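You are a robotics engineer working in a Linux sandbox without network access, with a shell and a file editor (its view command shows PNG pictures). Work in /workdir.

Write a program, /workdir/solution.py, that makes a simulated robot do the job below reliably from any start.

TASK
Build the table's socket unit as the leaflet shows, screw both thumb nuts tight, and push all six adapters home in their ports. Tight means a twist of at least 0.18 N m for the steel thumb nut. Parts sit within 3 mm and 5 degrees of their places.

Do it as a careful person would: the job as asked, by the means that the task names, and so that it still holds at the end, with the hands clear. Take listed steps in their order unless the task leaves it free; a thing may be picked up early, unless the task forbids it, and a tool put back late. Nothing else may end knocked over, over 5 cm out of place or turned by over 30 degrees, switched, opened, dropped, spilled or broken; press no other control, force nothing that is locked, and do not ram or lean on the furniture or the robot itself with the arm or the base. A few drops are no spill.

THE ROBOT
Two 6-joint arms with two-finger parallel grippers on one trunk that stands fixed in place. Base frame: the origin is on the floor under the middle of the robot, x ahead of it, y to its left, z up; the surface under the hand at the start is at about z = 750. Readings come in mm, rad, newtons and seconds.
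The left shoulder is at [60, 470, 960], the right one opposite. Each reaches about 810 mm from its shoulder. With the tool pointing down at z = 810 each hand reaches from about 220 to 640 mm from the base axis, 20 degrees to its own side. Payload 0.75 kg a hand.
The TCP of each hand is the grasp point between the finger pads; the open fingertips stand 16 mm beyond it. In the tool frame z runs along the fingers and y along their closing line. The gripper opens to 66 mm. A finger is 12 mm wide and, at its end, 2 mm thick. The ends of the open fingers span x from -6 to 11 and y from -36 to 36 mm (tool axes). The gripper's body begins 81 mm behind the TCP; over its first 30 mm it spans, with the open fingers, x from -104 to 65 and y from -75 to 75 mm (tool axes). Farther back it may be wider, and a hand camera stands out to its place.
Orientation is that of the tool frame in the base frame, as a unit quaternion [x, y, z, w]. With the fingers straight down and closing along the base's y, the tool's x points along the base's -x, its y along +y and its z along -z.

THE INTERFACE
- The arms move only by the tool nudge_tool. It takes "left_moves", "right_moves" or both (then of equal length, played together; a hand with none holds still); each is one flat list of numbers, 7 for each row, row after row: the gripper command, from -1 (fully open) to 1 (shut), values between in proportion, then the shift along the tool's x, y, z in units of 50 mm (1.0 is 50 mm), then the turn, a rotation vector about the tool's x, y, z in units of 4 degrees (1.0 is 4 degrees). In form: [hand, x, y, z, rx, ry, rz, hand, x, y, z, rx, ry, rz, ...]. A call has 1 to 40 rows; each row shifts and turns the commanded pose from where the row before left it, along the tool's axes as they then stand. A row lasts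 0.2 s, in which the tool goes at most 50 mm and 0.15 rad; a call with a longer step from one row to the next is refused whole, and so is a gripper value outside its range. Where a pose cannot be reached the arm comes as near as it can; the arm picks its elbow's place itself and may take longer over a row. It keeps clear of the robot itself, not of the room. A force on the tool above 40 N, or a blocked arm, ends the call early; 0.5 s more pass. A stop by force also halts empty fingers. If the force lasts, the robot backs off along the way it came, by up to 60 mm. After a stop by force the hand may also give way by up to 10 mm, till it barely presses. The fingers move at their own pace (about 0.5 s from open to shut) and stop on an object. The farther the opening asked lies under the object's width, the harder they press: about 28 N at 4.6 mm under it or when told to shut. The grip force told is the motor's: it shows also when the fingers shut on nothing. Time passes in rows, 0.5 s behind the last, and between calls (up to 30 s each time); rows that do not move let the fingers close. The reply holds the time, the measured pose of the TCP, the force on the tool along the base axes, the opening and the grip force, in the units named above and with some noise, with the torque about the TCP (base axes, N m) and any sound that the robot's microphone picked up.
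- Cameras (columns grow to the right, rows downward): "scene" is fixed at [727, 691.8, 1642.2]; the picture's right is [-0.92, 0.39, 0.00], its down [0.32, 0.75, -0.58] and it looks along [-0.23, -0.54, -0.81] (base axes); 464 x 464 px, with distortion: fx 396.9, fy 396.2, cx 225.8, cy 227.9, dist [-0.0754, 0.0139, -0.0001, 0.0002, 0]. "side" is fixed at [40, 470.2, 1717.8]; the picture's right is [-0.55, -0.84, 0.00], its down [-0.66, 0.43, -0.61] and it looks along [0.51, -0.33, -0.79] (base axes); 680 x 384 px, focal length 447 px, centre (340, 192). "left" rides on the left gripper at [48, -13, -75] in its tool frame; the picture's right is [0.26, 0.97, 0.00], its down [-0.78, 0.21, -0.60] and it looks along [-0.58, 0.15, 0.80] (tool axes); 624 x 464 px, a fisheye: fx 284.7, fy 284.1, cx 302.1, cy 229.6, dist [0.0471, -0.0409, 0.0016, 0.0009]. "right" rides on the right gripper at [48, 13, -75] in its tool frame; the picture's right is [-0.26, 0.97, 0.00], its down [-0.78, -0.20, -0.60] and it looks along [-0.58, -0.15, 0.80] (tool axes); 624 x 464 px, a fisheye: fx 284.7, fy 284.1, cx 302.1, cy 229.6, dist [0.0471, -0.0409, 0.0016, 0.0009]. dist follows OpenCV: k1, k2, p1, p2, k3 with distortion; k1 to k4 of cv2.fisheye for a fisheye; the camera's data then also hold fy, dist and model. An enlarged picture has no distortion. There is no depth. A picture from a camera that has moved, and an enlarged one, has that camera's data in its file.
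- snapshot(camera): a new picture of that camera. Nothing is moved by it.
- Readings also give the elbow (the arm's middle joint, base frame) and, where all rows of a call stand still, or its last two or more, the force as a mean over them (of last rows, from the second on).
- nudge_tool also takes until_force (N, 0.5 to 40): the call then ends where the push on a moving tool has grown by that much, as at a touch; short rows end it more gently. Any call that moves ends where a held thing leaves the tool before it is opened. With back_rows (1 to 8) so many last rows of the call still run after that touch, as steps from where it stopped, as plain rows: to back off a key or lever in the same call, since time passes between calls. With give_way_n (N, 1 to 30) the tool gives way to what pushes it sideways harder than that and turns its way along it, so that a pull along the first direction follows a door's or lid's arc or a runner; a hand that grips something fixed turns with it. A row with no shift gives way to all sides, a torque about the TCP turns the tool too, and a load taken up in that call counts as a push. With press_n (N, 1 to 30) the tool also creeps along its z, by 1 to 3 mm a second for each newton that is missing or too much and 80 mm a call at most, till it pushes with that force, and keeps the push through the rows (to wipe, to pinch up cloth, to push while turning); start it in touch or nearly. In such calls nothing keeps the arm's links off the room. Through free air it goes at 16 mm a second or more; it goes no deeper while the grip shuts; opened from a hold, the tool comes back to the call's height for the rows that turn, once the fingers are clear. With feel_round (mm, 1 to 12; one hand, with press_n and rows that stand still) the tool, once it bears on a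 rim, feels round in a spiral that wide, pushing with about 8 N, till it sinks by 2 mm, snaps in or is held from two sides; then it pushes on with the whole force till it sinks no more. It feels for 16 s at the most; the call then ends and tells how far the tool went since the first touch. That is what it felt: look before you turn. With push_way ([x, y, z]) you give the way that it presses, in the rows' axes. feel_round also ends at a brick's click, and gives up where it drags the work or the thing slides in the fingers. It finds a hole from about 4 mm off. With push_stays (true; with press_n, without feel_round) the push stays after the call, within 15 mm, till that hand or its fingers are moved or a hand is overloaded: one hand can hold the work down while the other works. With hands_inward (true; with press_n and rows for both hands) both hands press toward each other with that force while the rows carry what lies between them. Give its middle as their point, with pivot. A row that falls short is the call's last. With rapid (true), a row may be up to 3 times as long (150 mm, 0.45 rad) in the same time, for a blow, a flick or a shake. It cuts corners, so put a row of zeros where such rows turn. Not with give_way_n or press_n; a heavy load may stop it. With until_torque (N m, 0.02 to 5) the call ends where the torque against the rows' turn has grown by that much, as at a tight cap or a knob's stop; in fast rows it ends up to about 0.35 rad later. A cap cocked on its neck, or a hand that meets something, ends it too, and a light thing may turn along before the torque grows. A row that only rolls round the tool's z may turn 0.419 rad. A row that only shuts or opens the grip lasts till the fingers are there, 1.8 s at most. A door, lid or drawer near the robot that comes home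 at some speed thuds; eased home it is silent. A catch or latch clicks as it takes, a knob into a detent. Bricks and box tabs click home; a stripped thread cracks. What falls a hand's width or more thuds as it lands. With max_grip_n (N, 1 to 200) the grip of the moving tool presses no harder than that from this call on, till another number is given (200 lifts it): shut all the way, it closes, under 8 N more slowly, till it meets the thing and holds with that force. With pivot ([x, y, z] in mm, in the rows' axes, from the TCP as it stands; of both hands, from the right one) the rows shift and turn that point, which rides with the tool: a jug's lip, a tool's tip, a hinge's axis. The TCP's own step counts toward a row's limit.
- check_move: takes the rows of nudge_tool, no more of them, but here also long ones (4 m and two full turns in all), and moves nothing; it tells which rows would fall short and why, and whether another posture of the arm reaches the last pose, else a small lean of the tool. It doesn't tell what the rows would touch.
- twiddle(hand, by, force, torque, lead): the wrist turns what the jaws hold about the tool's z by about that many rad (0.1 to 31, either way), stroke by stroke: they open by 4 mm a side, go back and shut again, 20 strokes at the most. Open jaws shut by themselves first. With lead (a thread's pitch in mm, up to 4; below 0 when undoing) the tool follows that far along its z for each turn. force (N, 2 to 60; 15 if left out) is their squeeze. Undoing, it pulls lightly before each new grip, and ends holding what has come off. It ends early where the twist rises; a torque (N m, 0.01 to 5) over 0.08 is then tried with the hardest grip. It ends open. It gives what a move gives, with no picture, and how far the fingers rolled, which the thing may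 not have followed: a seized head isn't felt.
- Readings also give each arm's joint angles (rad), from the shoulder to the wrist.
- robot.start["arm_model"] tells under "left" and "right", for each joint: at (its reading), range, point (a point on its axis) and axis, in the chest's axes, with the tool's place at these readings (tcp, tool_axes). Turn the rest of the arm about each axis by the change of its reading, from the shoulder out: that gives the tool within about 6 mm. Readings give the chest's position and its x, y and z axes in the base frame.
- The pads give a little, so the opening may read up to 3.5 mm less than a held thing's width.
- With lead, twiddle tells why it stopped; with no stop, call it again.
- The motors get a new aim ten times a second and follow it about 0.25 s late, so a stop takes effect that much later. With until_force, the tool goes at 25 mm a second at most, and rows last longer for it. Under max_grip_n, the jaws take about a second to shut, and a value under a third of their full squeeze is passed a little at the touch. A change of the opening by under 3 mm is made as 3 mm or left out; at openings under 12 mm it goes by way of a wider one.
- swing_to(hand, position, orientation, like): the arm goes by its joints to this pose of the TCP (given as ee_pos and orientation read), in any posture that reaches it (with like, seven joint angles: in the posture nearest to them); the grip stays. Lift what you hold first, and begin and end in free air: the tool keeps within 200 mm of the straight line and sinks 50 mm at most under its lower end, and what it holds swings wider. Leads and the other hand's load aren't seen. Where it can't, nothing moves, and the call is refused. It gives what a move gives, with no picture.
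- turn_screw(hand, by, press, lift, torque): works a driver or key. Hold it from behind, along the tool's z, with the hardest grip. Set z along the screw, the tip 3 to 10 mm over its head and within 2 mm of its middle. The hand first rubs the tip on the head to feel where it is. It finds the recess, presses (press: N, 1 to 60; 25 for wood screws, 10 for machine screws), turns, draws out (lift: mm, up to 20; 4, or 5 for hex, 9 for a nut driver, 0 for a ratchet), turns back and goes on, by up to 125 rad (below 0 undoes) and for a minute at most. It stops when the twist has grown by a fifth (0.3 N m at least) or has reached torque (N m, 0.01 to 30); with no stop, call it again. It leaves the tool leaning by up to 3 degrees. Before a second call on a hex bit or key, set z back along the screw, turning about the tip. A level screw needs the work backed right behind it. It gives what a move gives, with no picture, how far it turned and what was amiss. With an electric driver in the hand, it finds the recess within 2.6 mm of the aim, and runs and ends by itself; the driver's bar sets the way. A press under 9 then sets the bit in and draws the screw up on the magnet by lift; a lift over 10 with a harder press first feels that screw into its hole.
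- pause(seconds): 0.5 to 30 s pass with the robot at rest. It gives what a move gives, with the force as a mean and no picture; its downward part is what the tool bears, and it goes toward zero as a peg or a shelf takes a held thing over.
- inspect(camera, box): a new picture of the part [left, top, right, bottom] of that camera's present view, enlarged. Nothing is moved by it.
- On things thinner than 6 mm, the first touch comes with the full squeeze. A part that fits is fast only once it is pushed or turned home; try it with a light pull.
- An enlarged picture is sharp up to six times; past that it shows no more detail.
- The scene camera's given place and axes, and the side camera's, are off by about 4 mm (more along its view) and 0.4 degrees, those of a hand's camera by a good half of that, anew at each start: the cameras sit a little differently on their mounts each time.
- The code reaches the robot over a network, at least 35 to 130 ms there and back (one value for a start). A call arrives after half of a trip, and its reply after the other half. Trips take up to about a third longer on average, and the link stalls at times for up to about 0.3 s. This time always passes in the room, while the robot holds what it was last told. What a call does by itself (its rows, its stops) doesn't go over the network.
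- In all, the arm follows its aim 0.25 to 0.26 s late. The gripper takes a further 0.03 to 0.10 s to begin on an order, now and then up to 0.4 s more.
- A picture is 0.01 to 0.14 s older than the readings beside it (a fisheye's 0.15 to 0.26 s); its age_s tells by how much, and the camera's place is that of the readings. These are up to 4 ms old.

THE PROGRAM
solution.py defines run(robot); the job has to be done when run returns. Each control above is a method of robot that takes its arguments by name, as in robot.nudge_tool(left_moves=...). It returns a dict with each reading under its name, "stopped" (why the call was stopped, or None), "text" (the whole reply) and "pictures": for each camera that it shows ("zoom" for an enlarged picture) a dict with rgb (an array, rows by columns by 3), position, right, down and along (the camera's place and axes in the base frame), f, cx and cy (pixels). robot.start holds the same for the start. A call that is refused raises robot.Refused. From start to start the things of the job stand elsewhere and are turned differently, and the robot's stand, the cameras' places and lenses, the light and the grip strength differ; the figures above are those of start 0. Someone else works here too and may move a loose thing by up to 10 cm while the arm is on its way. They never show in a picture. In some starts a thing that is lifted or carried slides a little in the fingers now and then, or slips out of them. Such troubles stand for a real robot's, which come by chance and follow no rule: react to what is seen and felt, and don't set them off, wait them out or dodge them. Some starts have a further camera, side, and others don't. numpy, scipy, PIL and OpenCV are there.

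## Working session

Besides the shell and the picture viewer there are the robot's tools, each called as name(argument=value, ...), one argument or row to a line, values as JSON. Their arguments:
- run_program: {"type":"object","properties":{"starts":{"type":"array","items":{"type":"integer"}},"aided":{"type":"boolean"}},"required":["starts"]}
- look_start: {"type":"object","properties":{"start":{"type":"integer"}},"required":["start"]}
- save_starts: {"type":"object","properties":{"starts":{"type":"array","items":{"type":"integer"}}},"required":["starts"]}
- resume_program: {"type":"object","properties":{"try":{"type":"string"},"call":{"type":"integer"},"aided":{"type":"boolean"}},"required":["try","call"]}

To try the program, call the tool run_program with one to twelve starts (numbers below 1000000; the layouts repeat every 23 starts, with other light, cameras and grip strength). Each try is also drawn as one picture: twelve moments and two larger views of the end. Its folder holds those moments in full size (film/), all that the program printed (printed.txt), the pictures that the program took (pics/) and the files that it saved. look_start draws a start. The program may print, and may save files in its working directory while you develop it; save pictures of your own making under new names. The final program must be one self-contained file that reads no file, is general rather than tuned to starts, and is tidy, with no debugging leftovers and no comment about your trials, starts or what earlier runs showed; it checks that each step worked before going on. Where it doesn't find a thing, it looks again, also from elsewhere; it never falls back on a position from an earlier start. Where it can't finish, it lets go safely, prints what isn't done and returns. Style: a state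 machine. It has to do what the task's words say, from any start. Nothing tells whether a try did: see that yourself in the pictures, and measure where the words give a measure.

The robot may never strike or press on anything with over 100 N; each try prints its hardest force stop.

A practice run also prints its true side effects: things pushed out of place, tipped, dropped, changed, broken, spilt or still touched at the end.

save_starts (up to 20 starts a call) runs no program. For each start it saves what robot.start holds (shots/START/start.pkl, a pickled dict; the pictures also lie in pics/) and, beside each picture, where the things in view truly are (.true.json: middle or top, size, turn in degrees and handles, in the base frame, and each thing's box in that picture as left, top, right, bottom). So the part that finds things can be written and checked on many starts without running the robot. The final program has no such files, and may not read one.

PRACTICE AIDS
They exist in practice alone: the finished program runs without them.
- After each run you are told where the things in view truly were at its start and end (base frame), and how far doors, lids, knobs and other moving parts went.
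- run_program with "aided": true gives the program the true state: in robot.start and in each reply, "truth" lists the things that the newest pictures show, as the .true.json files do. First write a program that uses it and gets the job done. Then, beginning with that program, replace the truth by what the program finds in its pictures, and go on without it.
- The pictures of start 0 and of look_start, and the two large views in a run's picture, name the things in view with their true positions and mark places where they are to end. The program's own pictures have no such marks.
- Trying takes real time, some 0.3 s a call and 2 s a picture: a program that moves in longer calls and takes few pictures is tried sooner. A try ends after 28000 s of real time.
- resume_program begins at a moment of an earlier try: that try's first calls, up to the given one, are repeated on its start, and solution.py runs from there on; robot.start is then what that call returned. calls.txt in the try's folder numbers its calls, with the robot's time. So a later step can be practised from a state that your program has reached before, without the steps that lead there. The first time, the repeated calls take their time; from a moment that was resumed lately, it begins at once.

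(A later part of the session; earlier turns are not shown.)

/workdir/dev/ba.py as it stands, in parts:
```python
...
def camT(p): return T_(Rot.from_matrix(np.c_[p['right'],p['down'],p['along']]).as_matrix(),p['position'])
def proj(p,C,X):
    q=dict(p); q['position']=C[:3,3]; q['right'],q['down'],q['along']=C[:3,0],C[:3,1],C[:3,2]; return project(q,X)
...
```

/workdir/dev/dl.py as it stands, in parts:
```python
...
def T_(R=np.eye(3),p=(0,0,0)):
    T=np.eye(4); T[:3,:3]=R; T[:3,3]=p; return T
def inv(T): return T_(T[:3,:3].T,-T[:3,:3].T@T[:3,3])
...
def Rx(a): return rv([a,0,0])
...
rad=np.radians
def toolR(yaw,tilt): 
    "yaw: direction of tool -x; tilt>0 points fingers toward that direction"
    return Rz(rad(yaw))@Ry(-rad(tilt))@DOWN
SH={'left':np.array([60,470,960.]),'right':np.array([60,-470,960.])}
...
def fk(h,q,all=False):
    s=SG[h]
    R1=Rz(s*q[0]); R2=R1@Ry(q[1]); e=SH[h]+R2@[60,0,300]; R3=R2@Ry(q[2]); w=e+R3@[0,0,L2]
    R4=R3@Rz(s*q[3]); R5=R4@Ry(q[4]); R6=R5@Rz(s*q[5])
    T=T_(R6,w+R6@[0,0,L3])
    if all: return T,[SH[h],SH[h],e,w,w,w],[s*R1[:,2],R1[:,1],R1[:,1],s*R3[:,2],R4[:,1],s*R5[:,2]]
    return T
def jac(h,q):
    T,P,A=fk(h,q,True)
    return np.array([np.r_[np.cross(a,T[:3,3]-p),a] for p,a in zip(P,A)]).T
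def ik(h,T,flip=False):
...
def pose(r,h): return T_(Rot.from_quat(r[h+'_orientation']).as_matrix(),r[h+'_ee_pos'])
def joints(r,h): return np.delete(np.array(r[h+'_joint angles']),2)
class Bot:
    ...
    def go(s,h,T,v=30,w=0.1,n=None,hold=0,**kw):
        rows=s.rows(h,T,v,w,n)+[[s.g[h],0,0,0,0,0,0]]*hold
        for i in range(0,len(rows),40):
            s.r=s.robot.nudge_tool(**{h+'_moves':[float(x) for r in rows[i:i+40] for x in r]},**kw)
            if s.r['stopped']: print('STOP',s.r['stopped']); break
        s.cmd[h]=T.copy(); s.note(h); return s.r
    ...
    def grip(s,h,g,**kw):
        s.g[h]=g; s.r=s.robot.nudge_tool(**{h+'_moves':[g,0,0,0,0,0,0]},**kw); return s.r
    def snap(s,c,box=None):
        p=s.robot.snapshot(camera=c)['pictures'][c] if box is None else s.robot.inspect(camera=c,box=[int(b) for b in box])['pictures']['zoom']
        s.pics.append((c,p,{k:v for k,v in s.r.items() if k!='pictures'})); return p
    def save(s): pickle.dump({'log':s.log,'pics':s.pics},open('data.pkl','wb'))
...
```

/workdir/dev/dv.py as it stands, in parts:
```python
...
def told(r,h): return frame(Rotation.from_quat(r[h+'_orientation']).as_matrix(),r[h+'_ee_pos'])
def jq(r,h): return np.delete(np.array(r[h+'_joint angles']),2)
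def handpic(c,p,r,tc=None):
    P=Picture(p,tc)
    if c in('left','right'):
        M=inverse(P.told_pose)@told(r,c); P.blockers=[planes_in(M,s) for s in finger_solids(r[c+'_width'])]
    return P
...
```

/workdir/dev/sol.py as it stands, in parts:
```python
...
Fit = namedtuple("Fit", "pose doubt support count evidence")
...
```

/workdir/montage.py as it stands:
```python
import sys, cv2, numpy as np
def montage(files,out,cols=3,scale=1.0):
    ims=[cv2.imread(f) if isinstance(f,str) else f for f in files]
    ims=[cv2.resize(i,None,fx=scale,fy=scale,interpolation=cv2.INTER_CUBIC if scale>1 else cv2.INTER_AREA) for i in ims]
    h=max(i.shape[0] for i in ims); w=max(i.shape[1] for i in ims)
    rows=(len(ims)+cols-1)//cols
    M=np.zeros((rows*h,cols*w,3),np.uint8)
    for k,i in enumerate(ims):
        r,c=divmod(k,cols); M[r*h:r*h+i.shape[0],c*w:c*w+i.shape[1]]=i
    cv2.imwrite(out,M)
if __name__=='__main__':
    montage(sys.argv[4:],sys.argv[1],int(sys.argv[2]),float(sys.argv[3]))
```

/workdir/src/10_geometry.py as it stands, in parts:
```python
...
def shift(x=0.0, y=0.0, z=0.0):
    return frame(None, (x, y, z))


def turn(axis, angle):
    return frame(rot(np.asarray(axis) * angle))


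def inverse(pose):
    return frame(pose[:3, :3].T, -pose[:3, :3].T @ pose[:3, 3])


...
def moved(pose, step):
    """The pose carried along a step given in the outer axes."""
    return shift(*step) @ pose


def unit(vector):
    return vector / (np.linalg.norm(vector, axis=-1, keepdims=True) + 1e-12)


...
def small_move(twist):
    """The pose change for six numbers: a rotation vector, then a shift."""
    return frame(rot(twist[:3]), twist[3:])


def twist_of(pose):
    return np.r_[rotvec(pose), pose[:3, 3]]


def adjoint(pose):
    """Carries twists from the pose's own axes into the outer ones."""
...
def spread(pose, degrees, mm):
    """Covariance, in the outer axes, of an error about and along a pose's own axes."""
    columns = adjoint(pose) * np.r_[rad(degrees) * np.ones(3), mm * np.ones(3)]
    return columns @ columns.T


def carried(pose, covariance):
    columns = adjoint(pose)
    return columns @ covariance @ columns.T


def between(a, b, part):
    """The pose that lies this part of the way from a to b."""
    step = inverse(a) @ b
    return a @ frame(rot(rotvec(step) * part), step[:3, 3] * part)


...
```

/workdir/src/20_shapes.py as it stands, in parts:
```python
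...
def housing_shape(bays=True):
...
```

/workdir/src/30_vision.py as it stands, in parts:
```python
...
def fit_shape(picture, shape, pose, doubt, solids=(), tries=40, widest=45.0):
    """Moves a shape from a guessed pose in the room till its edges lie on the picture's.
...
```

View /workdir/v/m.png

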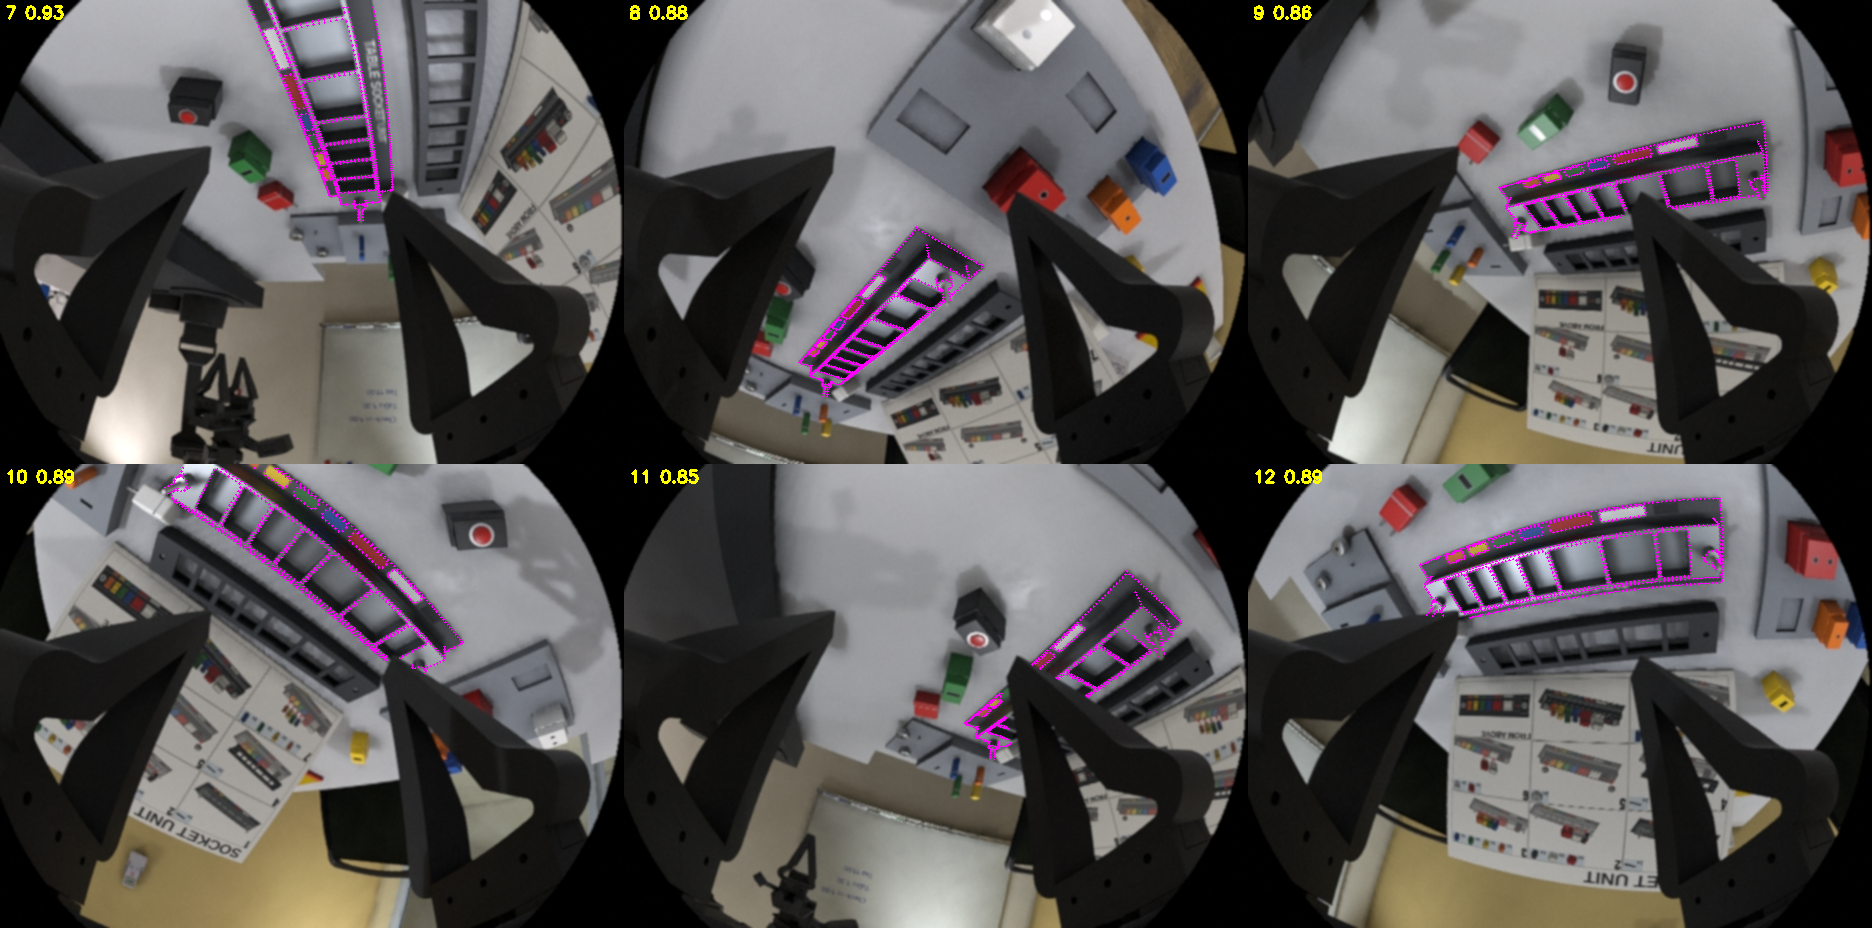

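```bash
cd /workdir/dev; cat > t2.py <<'E'
from dv import *
import dl
out=pickle.load(open('t1.pkl','rb'))
def grav(h,q):
    T,P,A=dl.fk(h,q,True); e,w=P[2],P[3]
    masses=[(0.9,P[1]+.65*(e-P[1]),1),(0.55,e+.55*(w-e),2),(0.8,w+T[:3,2]*70-T[:3,0]*8,5)]
    return np.array([sum(m*9.81*np.dot(np.cross(c-P[j],[0,0,-1]),A[j]) for m,c,k in masses if k>=j)/1000 for j in range(6)])
def run(s,h,mode,show=False):
    R=[(jq(r,h),inverse(told(r,h))@T,inverse(T)@Fit(*b).pose,carried(inverse(T),Fit(*b).doubt),r) for i,c,r,T,b in out[s] if c==h and b[2]>.84 and b[3]>450 and r[h+'_width']>60]
    H0=shift(515,0,750)@turn(Z,-np.pi/2)
    def model(v,q,M):
        g=grav(h,q); qq=q+v[:6]
        if 'sag' in mode: qq=qq+g*v[12:18]
        if 'lash' in mode: qq=qq+np.tanh(g/.05)*v[18:24]
        if 'sin' in mode: qq=qq+np.sin(q)*v[24:30]+(np.cos(q)-1)*v[30:36]
        if 'gain' in mode: qq=qq+q*v[24:30]
        T=dl.fk(h,qq)
        if 'len' in mode:
            _,P,A=dl.fk(h,qq,True); T=moved(T,v[36]*unit(P[2]-P[1])+v[37]*unit(P[3]-P[2])+v[38]*T[:3,2])
        B=np.eye(4)
        if 'base' in mode: B=shift(*dl.SH[h])@small_move(v[39:45])@shift(*-dl.SH[h])
        return B@T@M@small_move(v[6:12])
    sig=np.r_[[.05]*6,[.004]*3,[2.]*3,[.01,.01,.02,.05,.05,.05],[.01]*6,[.02]*12,[3]*3,[.01]*3,[3]*3]
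    def errs(z):
        v=z*sig; E=[]
        for q,M,CH,D,r in R:
            E.append(twist_of(inverse(model(v,q,M))@H0@inverse(CH)))
        return np.array(E)
    W=[np.linalg.inv(np.linalg.cholesky(D+np.diag([.002**2]*3+[.5**2]*3))) for q,M,CH,D,r in R]
    r_=least_squares(lambda z:np.r_[np.concatenate([w@e for w,e in zip(W,errs(z))]),z],np.zeros(len(sig)),loss='soft_l1',f_scale=2)
    E=errs(r_.x); v=r_.x*sig
    print(s,h,mode,len(R),f'cost {r_.cost:.0f} rms deg',np.degrees(E[:,:3].std(0)),'mm',E[:,3:].std(0))
    if show:
        print('   off',np.degrees(v[:6]),'mount',np.degrees(v[6:9]),v[9:12],'sag deg/Nm',np.degrees(v[12:18]),'\n   lash',np.degrees(v[18:24]),'sin',np.degrees(v[24:36]),'len',v[36:39],'base',np.degrees(v[39:42]),v[42:45])
if __name__=='__main__':
  for s in (5,7,13):
    for h in('left','right'):
        if s==5:
            for m in ([],['sag'],['sag','lash'],['sag','sin'],['sag','len','base']): run(s,h,m)
        run(s,h,['sag','lash','sin','len','base'],True)
E
time python3 t2.py
```

```text
5 left [] 19 cost 193 rms deg [0.923 0.661 0.369] mm [4.068 4.652 2.72 ]
5 left ['sag'] 19 cost 178 rms deg [0.891 0.635 0.335] mm [3.727 4.696 2.751]
5 left ['sag', 'lash'] 19 cost 178 rms deg [0.89  0.631 0.337] mm [3.706 4.69  2.751]
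5 left ['sag', 'sin'] 19 cost 159 rms deg [0.881 0.662 0.347] mm [3.426 4.542 2.65 ]
5 left ['sag', 'len', 'base'] 19 cost 115 rms deg [0.783 0.518 0.26 ] mm [2.633 3.974 2.703]
5 left ['sag', 'lash', 'sin', 'len', 'base'] 19 cost 110 rms deg [0.8   0.517 0.249] mm [2.583 3.997 2.622]
   off [ 0.057 -1.008 -1.257 -0.101 -0.726 -3.891] mount [0.08  0.118 0.094] [1.426 0.156 1.58 ] sag deg/Nm [0.    0.219 0.172 0.952 0.567 0.157] 
   lash [-0.    -0.04  -0.049 -0.05   0.082  0.129] sin [ 0.041 -0.104  0.27   0.057 -1.225 -0.028 -0.346 -0.171 -0.466 -0.088 -0.606  0.034] len [-4.328  1.446  2.643] base [-0.508 -0.846 -0.003] [-7.648  0.043 -0.818]
5 right [] 18 cost 123 rms deg [0.615 0.472 0.228] mm [2.433 3.133 1.413]
5 right ['sag'] 18 cost 116 rms deg [0.584 0.479 0.211] mm [2.473 3.09  1.42 ]
5 right ['sag', 'lash'] 18 cost 115 rms deg [0.581 0.488 0.215] mm [2.479 3.103 1.406]
5 right ['sag', 'sin'] 18 cost 105 rms deg [0.546 0.455 0.218] mm [2.392 3.    1.136]
5 right ['sag', 'len', 'base'] 18 cost 93 rms deg [0.507 0.468 0.245] mm [2.447 2.707 1.214]
5 right ['sag', 'lash', 'sin', 'len', 'base'] 18 cost 87 rms deg [0.508 0.441 0.238] mm [2.357 2.717 1.069]
   off [ 0.893 -0.415 -0.043 -3.38  -0.766  2.822] mount [-0.613 -0.118 -0.065] [0.122 1.017 2.325] sag deg/Nm [ 0.    -0.063  0.066  0.39  -0.173  0.008] 
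   lash [ 0.    -0.017 -0.002  0.006  0.005  0.004] sin [ 0.841  1.036  0.22   0.12   0.138  0.142  0.97   0.481  0.038 -0.386 -0.15   0.046] len [1.299 1.571 2.521] base [-0.12  -0.552  0.035] [-3.508  0.959 -7.743]
7 left ['sag', 'lash', 'sin', 'len', 'base'] 15 cost 70 rms deg [0.85  0.291 0.195] mm [1.539 4.758 2.266]
   off [ 1.238  0.479  0.39  -3.813 -1.678 -0.918] mount [0.033 0.017 0.004] [ 1.215 -1.006 -2.51 ] sag deg/Nm [ 0.    -0.102 -0.103  2.117  0.595 -0.076] 
   lash [-0.     0.019  0.016 -0.186  0.01  -0.057] sin [-0.219  0.378  0.209  0.694 -1.093  0.064 -0.652 -0.608  0.011  0.02  -0.609 -0.05 ] len [-1.697  0.162 -2.824] base [-0.033 -0.432 -0.048] [-6.748 -3.209 -2.249]
7 right ['sag', 'lash', 'sin', 'len', 'base'] 21 cost 117 rms deg [0.803 0.523 0.345] mm [2.437 4.13  1.154]
   off [ 0.406 -0.174 -0.225 -1.53  -1.297  0.94 ] mount [-0.233  0.029  0.044] [-1.09  -0.627 -1.129] sag deg/Nm [-0.    -0.082  0.139 -0.093  0.63   0.256] 
   lash [ 0.    -0.007 -0.009  0.128 -0.006  0.2  ] sin [ 0.306  1.166 -0.204  0.08  -0.01   0.015  0.405  0.68  -0.195 -0.388 -0.225  0.158] len [ 1.641  1.835 -1.021] base [ 0.041 -0.201  0.016] [-8.413 -1.18  -3.45 ]
13 left ['sag', 'lash', 'sin', 'len', 'base'] 19 cost 82 rms deg [0.851 0.518 0.21 ] mm [3.027 4.489 2.417]
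   off [ 0.941 -0.66   0.766 -2.393  0.341 -0.896] mount [-0.203  0.121  0.105] [-0.563 -0.053 -0.05 ] sag deg/Nm [-0.     0.094 -0.136  0.708  0.674  0.036] 
   lash [-0.    -0.026  0.03  -0.088  0.153  0.027] sin [-0.304 -0.217  0.203  0.031 -0.723 -0.142  0.027  0.248  0.04  -0.15  -0.585 -0.03 ] len [0.557 0.741 0.028] base [-0.115 -0.126 -0.037] [ 0.834 -0.962 -0.586]
13 right ['sag', 'lash', 'sin', 'len', 'base'] 20 cost 87 rms deg [0.703 0.368 0.352] mm [1.982 3.727 1.371]
   off [ 0.832 -0.335 -0.111 -3.388 -4.026  1.143] mount [-0.12   0.017 -0.   ] [ 1.634 -0.07  -1.11 ] sag deg/Nm [-0.    -0.16   0.216  0.246 -0.424  0.233] 
   lash [ 0.    -0.013 -0.004  0.11   0.143  0.18 ] sin [ 0.81   1.278 -0.024  0.306  0.766  0.068  0.486 -0.417 -0.084 -0.095 -0.202  0.115] len [-0.235  2.105 -1.92 ] base [ 0.068 -0.155  0.033] [-11.543   1.312  -6.995]
real	1m5.448s
user	1m22.103s
sys	0m0.071s
```

```bash
cd /workdir/dev; cat > t3.py <<'E'
from dv import *
import dl
from t2 import grav
out=pickle.load(open('t1.pkl','rb'))
def data(s,h):
    d=pickle.load(open(f'/workdir/runs/007_start{s}/data.pkl','rb')); L=[(T,r) for hh,T,r in d['log'] if hh==h]
    R=[]
    for i,c,r,T,b in out[s]:
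        if not(c==h and b[2]>.84 and b[3]>450 and r[h+'_width']>60): continue
        k=[j for j,(C,x) in enumerate(L) if x['time_s']==r['time_s']]
        if not k: continue
        k=k[0]; q=jq(r,h); qc=dl.ik(h,L[k][0]); qb=dl.ik(h,between(L[k-1][0],L[k][0],.9))
        if qb is None: continue
        F=Fit(*b); R.append(dict(q=q,qc=qc,dq=qc-qb,M=inverse(told(r,h))@T,CH=inverse(T)@F.pose,D=carried(inverse(T),F.doubt),g=grav(h,q),r=r))
    return R
def run(s,h,feats,show=True):
    R=data(s,h); H0=shift(515,0,750)@turn(Z,-np.pi/2)
    fs={'off':(lambda x:np.ones(6),.05),'sag':(lambda x:x['g'],.02),'dir':(lambda x:np.tanh(x['dq']/.004),.02),'err':(lambda x:x['qc']-x['q'],1),'gs':(lambda x:np.tanh(x['g']/.05),.02),
        's':(lambda x:np.sin(x['q']),.02),'c':(lambda x:np.cos(x['q']),.02),'s2':(lambda x:np.sin(2*x['q']),.02),'c2':(lambda x:np.cos(2*x['q']),.02)}
    sig=np.r_[[.004]*3,[2.]*3,[.003]*3,[8,5,3],np.concatenate([[fs[f][1]]*6 for f in feats])]
    z=np.zeros(len(sig))
    for it in range(6):
        v=z*sig; A=[];b=[];E=[]
        for x in R:
            Fm=np.array([fs[f][0](x) for f in feats]); qq=x['q']+(Fm*v[12:].reshape(-1,6)).sum(0)
            T,P,Ax=dl.fk(h,qq,True); C=T@x['M']@small_move(v[:6]); H=H0@small_move(v[6:12]); e=twist_of(inverse(C)@H@inverse(x['CH']))
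            J=adjoint(inverse(C))@np.array([np.r_[a,np.cross(p,a)] for p,a in zip(P,Ax)]).T
            G=np.c_[np.eye(6),-adjoint(inverse(C)@H),np.concatenate([J*f for f in Fm],1)]*sig
            W=np.linalg.inv(np.linalg.cholesky(x['D']+np.diag([.002**2]*3+[.5**2]*3))); w=1/np.sqrt(1+((W@e)**2).sum()/20)
            A.append(w*W@G); b.append(w*W@e); E.append(e)
        A=np.vstack(A); b=np.concatenate(b); z=z+np.linalg.solve(A.T@A+np.eye(len(z)),A.T@b-z)
    E=np.array(E); v=z*sig
    print(s,h,feats,len(R),f'chi {b@b:.0f}+{z@z:.0f} rms deg',np.degrees(E[:,:3].std(0)),'mm',E[:,3:].std(0))
    if show: print('    mount',np.degrees(v[:3]),v[3:6],'H',np.degrees(v[6:9]),v[9:12]); print('   ',*[f'{f} {np.degrees(x) if f!="err" else x}' for f,x in zip(feats,v[12:].reshape(-1,6))])
    return R,E
if __name__=='__main__':
  np.set_printoptions(precision=2)
  for s,h in((5,'left'),(7,'right')):
    for f in (['off','sag'],['off','sag','dir'],['off','sag','err'],['off','sag','gs'],['off','sag','s','c','s2','c2'],['off','sag','dir','gs']): run(s,h,f,'dir' in f or 'err' in f)
E
time python3 t3.py
```

```text
5 left ['off', 'sag'] 19 chi 145+11 rms deg [0.83 0.53 0.28] mm [2.72 4.23 2.67]
5 left ['off', 'sag', 'dir'] 19 chi 140+11 rms deg [0.82 0.53 0.28] mm [2.79 4.27 2.59]
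    mount [-0.03  0.16  0.13] [ 1.04 -1.01  2.21] H [-0.31  0.03 -0.06] [2.11 7.1  2.08]
    off [ 0.27  0.07 -0.28 -0.04 -1.34 -3.88] sag [ 0.    0.   -0.08  0.03  0.46 -0.03] dir [-0.06 -0.06 -0.08 -0.02  0.01 -0.12]
5 left ['off', 'sag', 'err'] 19 chi 139+11 rms deg [0.83 0.54 0.28] mm [2.72 4.19 2.7 ]
    mount [0.02 0.17 0.14] [ 1.14 -0.98  2.68] H [-0.28  0.02 -0.06] [2.03 7.11 2.41]
    off [ 0.25 -0.16 -0.28 -0.16 -1.32 -3.85] sag [ 0.    0.02 -0.04 -0.09  0.15 -0.05] err [-0.04  0.04 -0.02 -0.31 -0.12 -0.18]
5 left ['off', 'sag', 'gs'] 19 chi 144+11 rms deg [0.82 0.53 0.28] mm [2.71 4.22 2.68]
5 left ['off', 'sag', 's', 'c', 's2', 'c2'] 19 chi 138+12 rms deg [0.83 0.51 0.26] mm [2.69 4.15 2.64]
5 left ['off', 'sag', 'dir', 'gs'] 19 chi 139+11 rms deg [0.82 0.53 0.28] mm [2.76 4.26 2.59]
    mount [-0.03  0.16  0.14] [ 1.08 -1.07  2.24] H [-0.31  0.03 -0.06] [2.01 7.03 2.1 ]
    off [ 0.27  0.04 -0.24 -0.04 -1.35 -3.88] sag [ 0.    0.01 -0.07  0.22 -0.04 -0.  ] dir [-0.06 -0.07 -0.1  -0.03  0.   -0.11] gs [ 0.    0.01 -0.04 -0.05  0.09 -0.03]
7 right ['off', 'sag'] 21 chi 157+6 rms deg [0.81 0.53 0.32] mm [2.51 4.19 1.32]
7 right ['off', 'sag', 'dir'] 21 chi 155+6 rms deg [0.82 0.52 0.34] mm [2.48 4.16 1.32]
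    mount [-0.26  0.01  0.03] [-1.25 -0.21 -2.48] H [-0.11  0.01  0.05] [0.16 5.26 1.47]
    off [ 0.56 -0.36  0.43 -1.5  -1.2   0.87] sag [ 0.    0.02 -0.1   0.16  0.3   0.4 ] dir [ 0.03 -0.01  0.   -0.    0.02  0.09]
7 right ['off', 'sag', 'err'] 21 chi 156+6 rms deg [0.81 0.52 0.33] mm [2.5  4.18 1.34]
    mount [-0.25  0.02  0.04] [-1.12 -0.19 -2.61] H [-0.13  0.    0.05] [0.03 5.15 1.45]
    off [ 0.58 -0.28  0.24 -1.49 -1.18  0.86] sag [ 0.    0.01 -0.05  0.25  0.16  0.32] err [ 0.07 -0.02 -0.02  0.03 -0.03  0.09]
7 right ['off', 'sag', 'gs'] 21 chi 156+6 rms deg [0.82 0.53 0.32] mm [2.51 4.19 1.31]
7 right ['off', 'sag', 's', 'c', 's2', 'c2'] 21 chi 149+7 rms deg [0.8  0.52 0.34] mm [2.44 4.17 1.19]
7 right ['off', 'sag', 'dir', 'gs'] 21 chi 154+6 rms deg [0.82 0.52 0.35] mm [2.48 4.18 1.32]
    mount [-0.26 -0.01  0.02] [-1.16 -0.17 -2.46] H [-0.11  0.    0.05] [0.05 5.22 1.19]
    off [ 0.57 -0.29  0.44 -1.48 -1.23  0.85] sag [ 0.    0.02 -0.12  0.03  0.39  0.01] dir [ 0.03 -0.02  0.    0.    0.01  0.1 ] gs [ 0.   -0.05  0.07  0.02 -0.02  0.26]
real	0m1.352s
user	0m1.215s
sys	0m0.262s
```

```bash
cd /workdir; cat > solution.py <<'E'
import sys; sys.path.insert(0,'/workdir/dev')
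from dl import *
def run(robot):
    b=Bot(robot); rng=np.random.default_rng(2)
    for h,s in (('left',1),('right',-1)):
        b.go(h,T_(toolR(0,0),[300,s*300,1000]))
    for h,s in (('left',1),('right',-1)):
        n=0; p0=robot.start['pictures'][h]
        from ba import camT,proj
        M=inv(pose(robot.start,h))@camT(p0)
        while n<32:
            p=np.array([rng.uniform(400,560),s*rng.uniform(-50,300),rng.uniform(850,930)])
            yaw=np.degrees(np.arctan2(s*20-p[1],540-p[0]))+rng.uniform(-70,70); tilt=rng.uniform(-10,45)
            T=T_(toolR(yaw,tilt)@Rx(rad(rng.uniform(-15,15))),p); q=ik(h,T)
            if q is None or q[2]<.45 or abs(q[3])>1.3 or abs(q[5])>2.5 or q[4]<.3 or abs(yaw)>130: continue
            if (T@[65,0,-95,1])[2]<850 or (T@[-104,0,-95,1])[0]>660: continue
            u=proj(p0,T@M,np.array([[515,y,770] for y in range(-150,151,20)]))
            if ((u[:,0]>160)&(u[:,0]<450)&(u[:,1]>40)&(u[:,1]<300)).sum()<9: continue
            b.go(h,T,hold=2); b.snap(h,[160,40,450,330]); n+=1
        b.go(h,T_(toolR(0,0),[300,s*300,1000]))
    b.save()
E
```

```text
(no output)
```

run_program(
  starts=[5],
)

```text
start 5: the program ran to its end; ended at 210 s after 132 calls; force stops 0; side effects: none; picture: runs/008_start5/film.png
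truly, at the start (base frame, mm): switch module middle [388.0, 52.0, 772.0], turned 61.0 degrees; mains module middle [420.0, 345.0, 776.0], turned -90.0 degrees; mains module middle [510.0, 255.0, 776.0], turned -90.0 degrees; data module middle [600.0, 360.0, 776.0], turned -90.0 degrees; video module middle [404.0, -40.0, 771.0], turned -166.0 degrees; network module middle [724.0, 264.0, 771.0], turned -38.0 degrees; audio module middle [600.0, 305.0, 776.0], turned -90.0 degrees; socket hood middle [618.0, 0.0, 760.0], turned -89.0 degrees; charger middle [562.0, -176.0, 771.0], turned -179.0 degrees; charger middle [401.0, -145.0, 761.0], turned -161.0 degrees; memory stick middle [505.0, -262.0, 790.0], turned -95.0 degrees; video receiver middle [552.0, -356.0, 795.0], turned -95.0 degrees; network adapter middle [602.0, -360.0, 788.0], turned -95.0 degrees; audio receiver middle [560.0, -266.0, 786.0], turned -95.0 degrees; steel thumb nut middle [392.0, -253.0, 766.0], turned -109.0 degrees; steel thumb nut middle [418.0, -340.0, 766.0], turned -95.0 degrees
truly, at the end (base frame, mm): switch module middle [398.0, 151.0, 772.0], turned 72.0 degrees; mains module middle [420.0, 345.0, 776.0], turned -90.0 degrees; mains module middle [510.0, 255.0, 776.0], turned -90.0 degrees; data module middle [600.0, 360.0, 776.0], turned -90.0 degrees; video module middle [404.0, -40.0, 771.0], turned -166.0 degrees; network module middle [724.0, 264.0, 771.0], turned -38.0 degrees; audio module middle [600.0, 305.0, 776.0], turned -90.0 degrees; socket hood middle [618.0, 0.0, 760.0], turned -89.0 degrees; charger middle [562.0, -176.0, 771.0], turned -179.0 degrees; charger middle [401.0, -145.0, 761.0], turned -161.0 degrees; memory stick middle [505.0, -262.0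, 790.0], turned -95.0 degrees; video receiver middle [552.0, -356.0, 795.0], turned -95.0 degrees; network adapter middle [602.0, -360.0, 788.0], turned -95.0 degrees; audio receiver middle [560.0, -266.0, 786.0], turned -95.0 degrees; steel thumb nut middle [392.0, -253.0, 766.0], turned -109.0 degrees; steel thumb nut middle [418.0, -340.0, 766.0], turned -95.0 degrees
```

```bash
cd /workdir/dev; cat > t4.py <<'E'
from dv import *
import dl,sol,t3
sol.EDGE_NOISE=0.5
H=housing_shape(); d=pickle.load(open('/workdir/runs/008_start5/data.pkl','rb')); res=[]
off={'left':rad([0.27,0.07,-0.28,-0.04,-1.34,-3.88]),'right':rad([0.9,-.4,0,-3.4,-.8,2.8])}
H0=shift(510,-2,750)@turn(Z,-np.pi/2)
for i,(c,p,r) in enumerate(d['pics']):
    P=handpic(c,p,r); T=P.told_pose; C=dl.fk(c,jq(r,c)+off[c])@inverse(told(r,c))@T
    g=T@inverse(C)@H0; f=fit_shape(P,H,g,spread(g,1,5)+spread(T,1,3)); f=fit_shape(P,H,f.pose,spread(g,1,5)+spread(T,1,3)); f=fit_shape(P,H,f.pose,spread(g,.3,1.5))
    res.append((i,c,r,T,tuple(f)))
print(np.array([x[-1][2] for x in res]))
pickle.dump({5:res},open('t4.pkl','wb'))
E
python3 t4.py; cat > t5.py <<'E'
from t3 import *
import t3
t3.out=pickle.load(open('t4.pkl','rb'))
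E
sed -i 's#runs/007_start#runs/008_start#; s/b\[2\]>.84 and b\[3\]>450/b[2]>.7 and b[3]>200/; s/t1.pkl/t4.pkl/; s/((5,.left.),(7,.right.))/((5,"left"),(5,"right"))/; s/\[.002\*\*2\]\*3+\[.5\*\*2\]\*3/[.001**2]*3+[.3**2]*3/' t3.py; python3 t3.py
```

```text
[0.87  0.835 0.953 0.932 0.958 0.944 0.89  0.947 0.919 0.931 0.932 0.942 0.949 0.913 0.891 0.939 0.894 0.939 0.923 0.931 0.875 0.878 0.887 0.942 0.939 0.947 0.902 0.895
 0.889 0.906 0.935 0.902 0.97  0.845 0.947 0.944 0.918 0.967 0.931 0.948 0.945 0.959 0.971 0.969 0.96  0.954 0.942 0.879 0.924 0.926 0.968 0.954 0.969 0.922 0.932 0.891
 0.921 0.947 0.974 0.968 0.947 0.916 0.964 0.928]
5 left ['off', 'sag'] 32 chi 267+9 rms deg [0.21 0.09 0.11] mm [0.44 0.92 0.45]
5 left ['off', 'sag', 'dir'] 32 chi 261+9 rms deg [0.21 0.09 0.1 ] mm [0.43 0.92 0.45]
    mount [0.16 0.03 0.04] [0.67 0.41 1.97] H [-0.28 -0.03 -0.06] [1.39 7.01 0.27]
    off [ 0.1   0.49 -1.   -0.05 -1.3  -3.96] sag [ 0.   -0.01  0.15  0.07  0.09  0.53] dir [0.02 0.01 0.04 0.02 0.04 0.01]
5 left ['off', 'sag', 'err'] 32 chi 256+9 rms deg [0.2  0.1  0.11] mm [0.4  0.93 0.43]
    mount [0.16 0.04 0.06] [0.59 0.49 1.92] H [-0.3   0.01 -0.06] [ 1.5   6.76 -0.18]
    off [ 0.14  0.57 -1.28 -0.04 -1.3  -3.92] sag [ 0.   -0.02  0.24  0.04 -0.01 -0.09] err [0.07 0.01 0.11 0.13 0.17 0.08]
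5 left ['off', 'sag', 'gs'] 32 chi 266+9 rms deg [0.21 0.09 0.11] mm [0.44 0.93 0.45]
5 left ['off', 'sag', 's', 'c', 's2', 'c2'] 32 chi 245+11 rms deg [0.21 0.09 0.1 ] mm [0.42 0.89 0.43]
5 left ['off', 'sag', 'dir', 'gs'] 32 chi 259+9 rms deg [0.21 0.09 0.1 ] mm [0.43 0.93 0.45]
    mount [0.17 0.03 0.05] [0.66 0.41 1.94] H [-0.27 -0.04 -0.06] [1.45 6.99 0.36]
    off [ 0.11  0.42 -0.85 -0.05 -1.29 -3.96] sag [ 0.   -0.02  0.14  0.12 -0.01 -0.  ] dir [0.02 0.01 0.04 0.01 0.04 0.01] gs [ 0.    0.07 -0.14 -0.03  0.01  0.12]
5 right ['off', 'sag'] 31 chi 264+13 rms deg [0.13 0.12 0.12] mm [0.59 0.57 0.54]
5 right ['off', 'sag', 'dir'] 31 chi 251+13 rms deg [0.12 0.12 0.12] mm [0.53 0.55 0.49]
    mount [-0.23 -0.06 -0.01] [-0.7   0.48  5.34] H [-0.12  0.14  0.03] [1.75 2.87 1.22]
    off [ 0.97  0.05  0.49 -3.33 -0.58  2.54] sag [ 0.   -0.   -0.2   0.08  0.12  0.94] dir [ 0.03  0.04 -0.    0.01 -0.07  0.04]
5 right ['off', 'sag', 'err'] 31 chi 251+14 rms deg [0.13 0.12 0.12] mm [0.6  0.51 0.5 ]
    mount [-0.24 -0.05 -0.  ] [-0.68  0.5   5.33] H [-0.15  0.14  0.03] [1.73 3.   0.74]
    off [ 0.95  0.12  0.48 -3.31 -0.59  2.53] sag [ 0.    0.   -0.22  0.17  0.35  1.03] err [0.18 0.04 0.01 0.11 0.1  0.09]
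5 right ['off', 'sag', 'gs'] 31 chi 259+12 rms deg [0.13 0.13 0.11] mm [0.58 0.57 0.54]
5 right ['off', 'sag', 's', 'c', 's2', 'c2'] 31 chi 241+15 rms deg [0.11 0.13 0.11] mm [0.55 0.53 0.49]
5 right ['off', 'sag', 'dir', 'gs'] 31 chi 248+13 rms deg [0.12 0.12 0.11] mm [0.53 0.54 0.49]
    mount [-0.23 -0.06 -0.01] [-0.68  0.52  5.31] H [-0.15  0.12  0.03] [1.87 2.72 0.94]
    off [ 0.96  0.05  0.43 -3.32 -0.58  2.54] sag [ 0.   -0.   -0.2  -0.17  0.18  0.01] dir [ 0.02  0.04 -0.    0.   -0.07  0.03] gs [ 0.    0.01  0.07  0.06 -0.01  0.19]
```

```bash
cd /workdir/dev
cat > t6.py <<'E'
from dv import *
import dl
from t2 import grav
for run in ('007_start5','007_start7','007_start13','008_start5'):
  d=pickle.load(open(f'/workdir/runs/{run}/data.pkl','rb'))
  for h in('left','right'):
    L=[(T,r) for hh,T,r in d['log'] if hh==h]; E=[];S=[];G=[];TQ=[]
    for (T0,_),(T,r) in zip(L,L[1:]):
        qc=dl.ik(h,T); qb=dl.ik(h,between(T0,T,.9)); q=jq(r,h)
        if qb is None or h+'_mean force' not in r: continue
        E.append(qc-q); S.append(np.tanh((qc-qb)/.004)); G.append(grav(h,q)); J=dl.jac(h,q); J[:3]/=1000
        TQ.append(J.T@np.r_[r[h+'_mean force'],r[h+'_wrist_torque']])
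    E,S,G,TQ=map(np.array,(E,S,G,TQ)); print(run,h)
    o=[]
    for j in range(6):
        A=np.c_[np.ones(len(E)),S[:,j],G[:,j]]; c=np.linalg.lstsq(A,E[:,j],rcond=1e-3)[0]; k=np.polyfit(E[:,j],TQ[:,j],1)
        o.append(f'[{1000*c[0]:.0f} {1000*c[1]:.1f}s {1000*c[2]:.1f}g ±{1000*(E[:,j]-A@c).std():.1f} k{k[0]:.0f} ±{1000*(TQ[:,j]-np.polyval(k,E[:,j])).std()/abs(k[0]):.1f}]')
    print('  ',' '.join(o))
E
python3 t6.py
```

```text
007_start5 left
   [3 0.6s 0.0g ±2.5 k-30 ±22.3] [21 14.4s -4.6g ±5.4 k6 ±83.0] [-51 4.9s 17.6g ±14.1 k-56 ±50.9] [-7 2.1s 2.4g ±4.1 k-7 ±30.4] [-7 2.3s -5.3g ±6.9 k-75 ±28.1] [5 5.6s -114.3g ±5.2 k1 ±28.5]
007_start5 right
   [-1 0.9s 0.0g ±1.7 k-133 ±5.7] [24 14.5s -5.6g ±7.6 k-23 ±40.9] [-99 6.5s 35.2g ±8.3 k-116 ±26.3] [-0 3.9s 5.1g ±5.0 k-2 ±128.4] [-7 0.8s -31.9g ±5.5 k-13 ±181.1] [2 3.7s -128.8g ±4.3 k3 ±12.8]
007_start7 left
   [2 -0.6s 0.0g ±2.3 k-23 ±30.9] [17 12.7s -3.3g ±3.0 k5 ±93.5] [-47 6.1s 15.1g ±6.6 k-170 ±14.6] [-6 2.0s 5.7g ±4.1 k-1 ±173.1] [-5 3.1s 10.2g ±4.5 k-32 ±65.7] [7 2.7s -148.4g ±5.2 k-0 ±228.2]
007_start7 right
   [-1 1.8s 0.0g ±2.0 k-149 ±4.7] [27 13.2s -6.2g ±6.8 k-17 ±54.3] [-122 6.5s 43.0g ±9.5 k-74 ±43.4] [-1 2.7s -3.8g ±4.5 k-10 ±21.1] [-7 -0.0s -34.9g ±6.0 k-49 ±48.5] [2 5.6s -61.9g ±4.3 k2 ±28.0]
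007_start13 left
   [2 -0.0s 0.0g ±2.9 k35 ±22.2] [13 11.6s -3.2g ±5.8 k16 ±34.1] [-90 6.3s 29.3g ±10.9 k-74 ±40.9] [-7 2.5s 10.8g ±4.3 k-0 ±2679.6] [-4 2.6s -17.4g ±6.8 k-90 ±24.4] [6 3.0s -225.2g ±5.1 k2 ±17.5]
007_start13 right
   [-1 1.7s 0.0g ±2.4 k-22 ±34.8] [64 13.2s -11.4g ±12.4 k-6 ±175.1] [-236 9.0s 79.7g ±21.2 k-36 ±93.6] [3 2.3s -3.4g ±4.4 k0 ±13053.2] [-5 -1.3s -52.2g ±10.1 k0 ±10247.3] [-2 4.6s -147.7g ±6.2 k1 ±27.7]
008_start5 left
   [1 1.1s 0.0g ±2.3 k-29 ±32.7] [2 15.0s -1.6g ±3.7 k-14 ±52.4] [17 5.3s -6.1g ±4.4 k-328 ±6.2] [-6 1.1s 6.8g ±5.9 k-4 ±69.7] [2 2.3s 9.1g ±5.0 k-25 ±89.0] [8 5.7s -514.9g ±5.4 k-1 ±47.6]
008_start5 right
   [-0 1.1s 0.0g ±2.5 k-75 ±10.8] [23 15.1s -5.2g ±5.3 k-11 ±81.2] [-59 5.7s 21.9g ±8.0 k-121 ±27.0] [-1 3.6s 3.7g ±4.5 k-11 ±24.0] [-7 1.5s -7.3g ±5.3 k-53 ±47.7] [1 3.1s -80.7g ±4.0 k3 ±23.0]
```

```bash
cd /workdir; cat > solution.py <<'E'
import sys; sys.path.insert(0,'/workdir/dev')
from dl import *
def run(robot):
    b=Bot(robot); h='left'
    def show(tag):
        r=b.r; qc=ik(h,b.cmd[h]); print(tag,r['time_s'],'e',(1000*(qc-joints(r,h))).round(1),'dp',(b.cmd[h][:3,3]-r[h+'_ee_pos']).round(1),r.get(h+'_mean force',r[h+'_wrist_force']),r[h+'_wrist_torque'],r['stopped'])
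    T=T_(toolR(-70,25),[440,130,900])
    b.r=robot.swing_to(hand=h,position=list(T[:3,3]),orientation=list(Rot.from_matrix(T[:3,:3]).as_quat())); b.cmd[h]=T; show('swing')
    q0=ik(h,T)
    for j in range(6):
        amp=[10,24,16,16,12,16][j]
        for k in [1,2,3,4,3,2,1,0,-1,-2,-3,-4,-3,-2,-1,0,1,2,3,4,0]:
            q=q0.copy(); q[j]+=k*amp/4000
            b.go(h,fk(h,q),n=1,hold=1)
    b.grip(h,1)
    T=T_(toolR(-40,0),[440,130,790]); b.go(h,T); show('above')
    for z in range(770,700,-5):
        T[2,3]=z; b.go(h,T,n=1,hold=2); show(f'z{z}')
        if b.r['stopped']: break
    T[2,3]=800; b.go(h,T,hold=2); show('up')
    T2=T.copy(); T2[2,3]=750; b.go(h,T2,v=5,until_force=8); show('until'); print(b.r[h+'_ee_pos'])
    b.go(h,T2,hold=2); print(b.r[h+'_ee_pos'])
    b.go(h,T,hold=2); print(b.r[h+'_ee_pos']); show('after')
    b.save()
E
```

```text
(no output)
```

run_program(
  starts=[13],
)

```text
start 13: the program ran to its end; ended at 137 s after 138 calls; force stops 1, the hardest at 41 N; side effects: none; picture: runs/009_start13/film.png
truly, at the start (base frame, mm): switch module middle [603.0, 430.0, 772.0], turned -97.0 degrees; mains module middle [420.0, 345.0, 776.0], turned -90.0 degrees; mains module middle [510.0, 255.0, 776.0], turned -90.0 degrees; data module middle [600.0, 360.0, 776.0], turned -90.0 degrees; video module middle [474.0, 421.0, 771.0], turned -149.0 degrees; network module middle [773.0, 333.0, 771.0], turned -48.0 degrees; audio module middle [600.0, 305.0, 776.0], turned -90.0 degrees; socket hood middle [608.0, 5.0, 760.0], turned -89.0 degrees; charger middle [721.0, -308.0, 761.0], turned -77.0 degrees; charger middle [391.0, -385.0, 769.0], turned 59.0 degrees; memory stick middle [500.0, -255.0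, 790.0], turned -90.0 degrees; video receiver middle [555.0, -345.0, 795.0], turned -90.0 degrees; network adapter middle [605.0, -345.0, 788.0], turned -90.0 degrees; audio receiver middle [555.0, -255.0, 786.0], turned -90.0 degrees; steel thumb nut middle [448.0, -289.0, 766.0], turned -124.0 degrees; steel thumb nut middle [420.0, -340.0, 766.0], turned -90.0 degrees
truly, at the end (base frame, mm): switch module middle [603.0, 430.0, 772.0], turned -97.0 degrees; mains module middle [420.0, 345.0, 776.0], turned -90.0 degrees; mains module middle [510.0, 255.0, 776.0], turned -90.0 degrees; data module middle [600.0, 360.0, 776.0], turned -90.0 degrees; video module middle [474.0, 421.0, 771.0], turned -149.0 degrees; network module middle [773.0, 333.0, 771.0], turned -48.0 degrees; audio module middle [600.0, 305.0, 776.0], turned -90.0 degrees; socket hood middle [608.0, 5.0, 760.0], turned -89.0 degrees; charger middle [721.0, -308.0, 761.0], turned -77.0 degrees; charger middle [391.0, -385.0, 769.0], turned 59.0 degrees; memory stick middle [500.0, -255.0, 790.0], turned -90.0 degrees; video receiver middle [555.0, -345.0, 795.0], turned -90.0 degrees; network adapter middle [605.0, -345.0, 788.0], turned -90.0 degrees; audio receiver middle [555.0, -255.0, 786.0], turned -90.0 degrees; steel thumb nut middle [448.0, -289.0, 766.0], turned -124.0 degrees; steel thumb nut middle [420.0, -340.0, 766.0], turned -90.0 degrees
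swing 2.0 e [ -3.4  -6.3   5.4  14.3 -10.9 -13.1] dp [ 1.1 -0.5  2.9] [0.9, -1.5, 4.5] [0.2, 0.19, -0.13] None
above 126.0 e [-0.1 -9.6 -8.4  2.   2.6  0.8] dp [ 3.  -3.5  6.7] [-10.7, 10.2, 2.8] [-0.25, -0.14, 0.03] None
z770 127.1 e [ -1.1  -7.8   1.4   3.  -18.   -1.2] dp [ 3.9 -3.4  3.5] [-10.31, 9.44, 7.66] [0.02, 0.14, 0.01] None
z765 128.3 e [ -1.1   0.8   1.8   3.  -28.   -1.2] dp [ 3.6 -3.2 -1.3] [-11.57, 10.72, 16.0] [0.22, 0.33, 0.01] None
z760 129.4 e [ -1.1  10.5   1.9   3.  -36.9  -1.2] dp [ 3.3 -3.1 -6.1] [-10.79, 10.11, 24.42] [0.36, 0.46, 0.0] None
z755 130.6 e [ -1.1  20.4   1.8   5.  -44.6  -1.2] dp [  3.   -2.9 -11. ] [-14.84, 13.81, 30.42] [0.37, 0.5, 0.01] None
STOP stopped in row 2 (left hand): the force on the tool passed its limit at 41 N (the readings are from after the stop); the commanded pose is now the measured one
z750 131.5 e [ -1.1  31.4   1.3   5.  -52.1  -1.2] dp [  2.9  -2.7 -16.4] [8.4, -9.2, 2.7] [0.17, 0.3, 0.01] stopped in row 2 (left hand): the force on the tool passed its limit at 41 N (the readings are from after the stop); the commanded pose is now the measured one
up 132.9 e [ -1.1   9.9  -0.5   7.  -54.8  -3.2] dp [ 7.1 -6.6 -5.6] [0.16, 0.54, -6.2] [-0.19, -0.22, -0.01] None
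STOP stopped in row 4 (left hand): the force on the tool changed by as much as was asked; the commanded pose now lies on the row's line, as far along as the tool got
until 134.3 e [  -1.1   98.4   10.3    7.  -134.1   -3.2] dp [  4.1  -3.9 -52.5] [-0.6, 0.6, -2.5] [-0.21, -0.23, -0.01] stopped in row 4 (left hand): the force on the tool changed by as much as was asked; the commanded pose now lies on the row's line, as far along as the tool got
[435.9, 133.9, 802.5]
[435.8, 134.0, 803.0]
[435.9, 134.2, 844.7]
after 136.8 e [  -1.1   54.9   57.5    7.  -160.8   -3.2] dp [  4.1  -4.2 -44.7] [0.29, -0.24, -6.64] [-0.21, -0.25, 0.05] None
```

```bash
cd /workdir/dev; cat > t7.py <<'E'
from dv import *
import dl
d=pickle.load(open('/workdir/runs/009_start13/data.pkl','rb')); h='left'; L=d['log']
q0=dl.ik(h,L[20][1])
np.set_printoptions(precision=1,linewidth=220)
for j in range(6):
    S=L[21*j:21*j+21]; qc=np.array([dl.ik(h,T)[j] for _,T,r in S]); q=np.array([jq(r,h)[j] for _,T,r in S])
    tq=[]
    for _,T,r in S:
        J=dl.jac(h,jq(r,h)); J[:3]/=1000; tq.append((J.T@np.r_[r[h+'_mean force'],r[h+'_wrist_torque']])[j])
    print(j,'cmd',' '.join(f'{1000*x:.0f}' for x in qc-q0[j])); print('  got',' '.join(f'{1000*x:.0f}' for x in q-q0[j])); print('  tq ',' '.join(f'{x:.2f}' for x in tq))
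for _,T,r in L[126:]:
    J=dl.jac(h,jq(r,h)); J[:3]/=1000
    if h+'_mean force' in r: print(1000*(dl.ik(h,T)-jq(r,h)),(J.T@np.r_[r[h+'_mean force'],r[h+'_wrist_torque']]))
E
python3 t7.py
```

```text
Traceback (most recent call last):
  File "/workdir/dev/t7.py", line 10, in <module>
    J=dl.jac(h,jq(r,h)); J[:3]/=1000; tq.append((J.T@np.r_[r[h+'_mean force'],r[h+'_wrist_torque']])[j])
                                                           ~^^^^^^^^^^^^^^^^^
KeyError: 'left_mean force'
```

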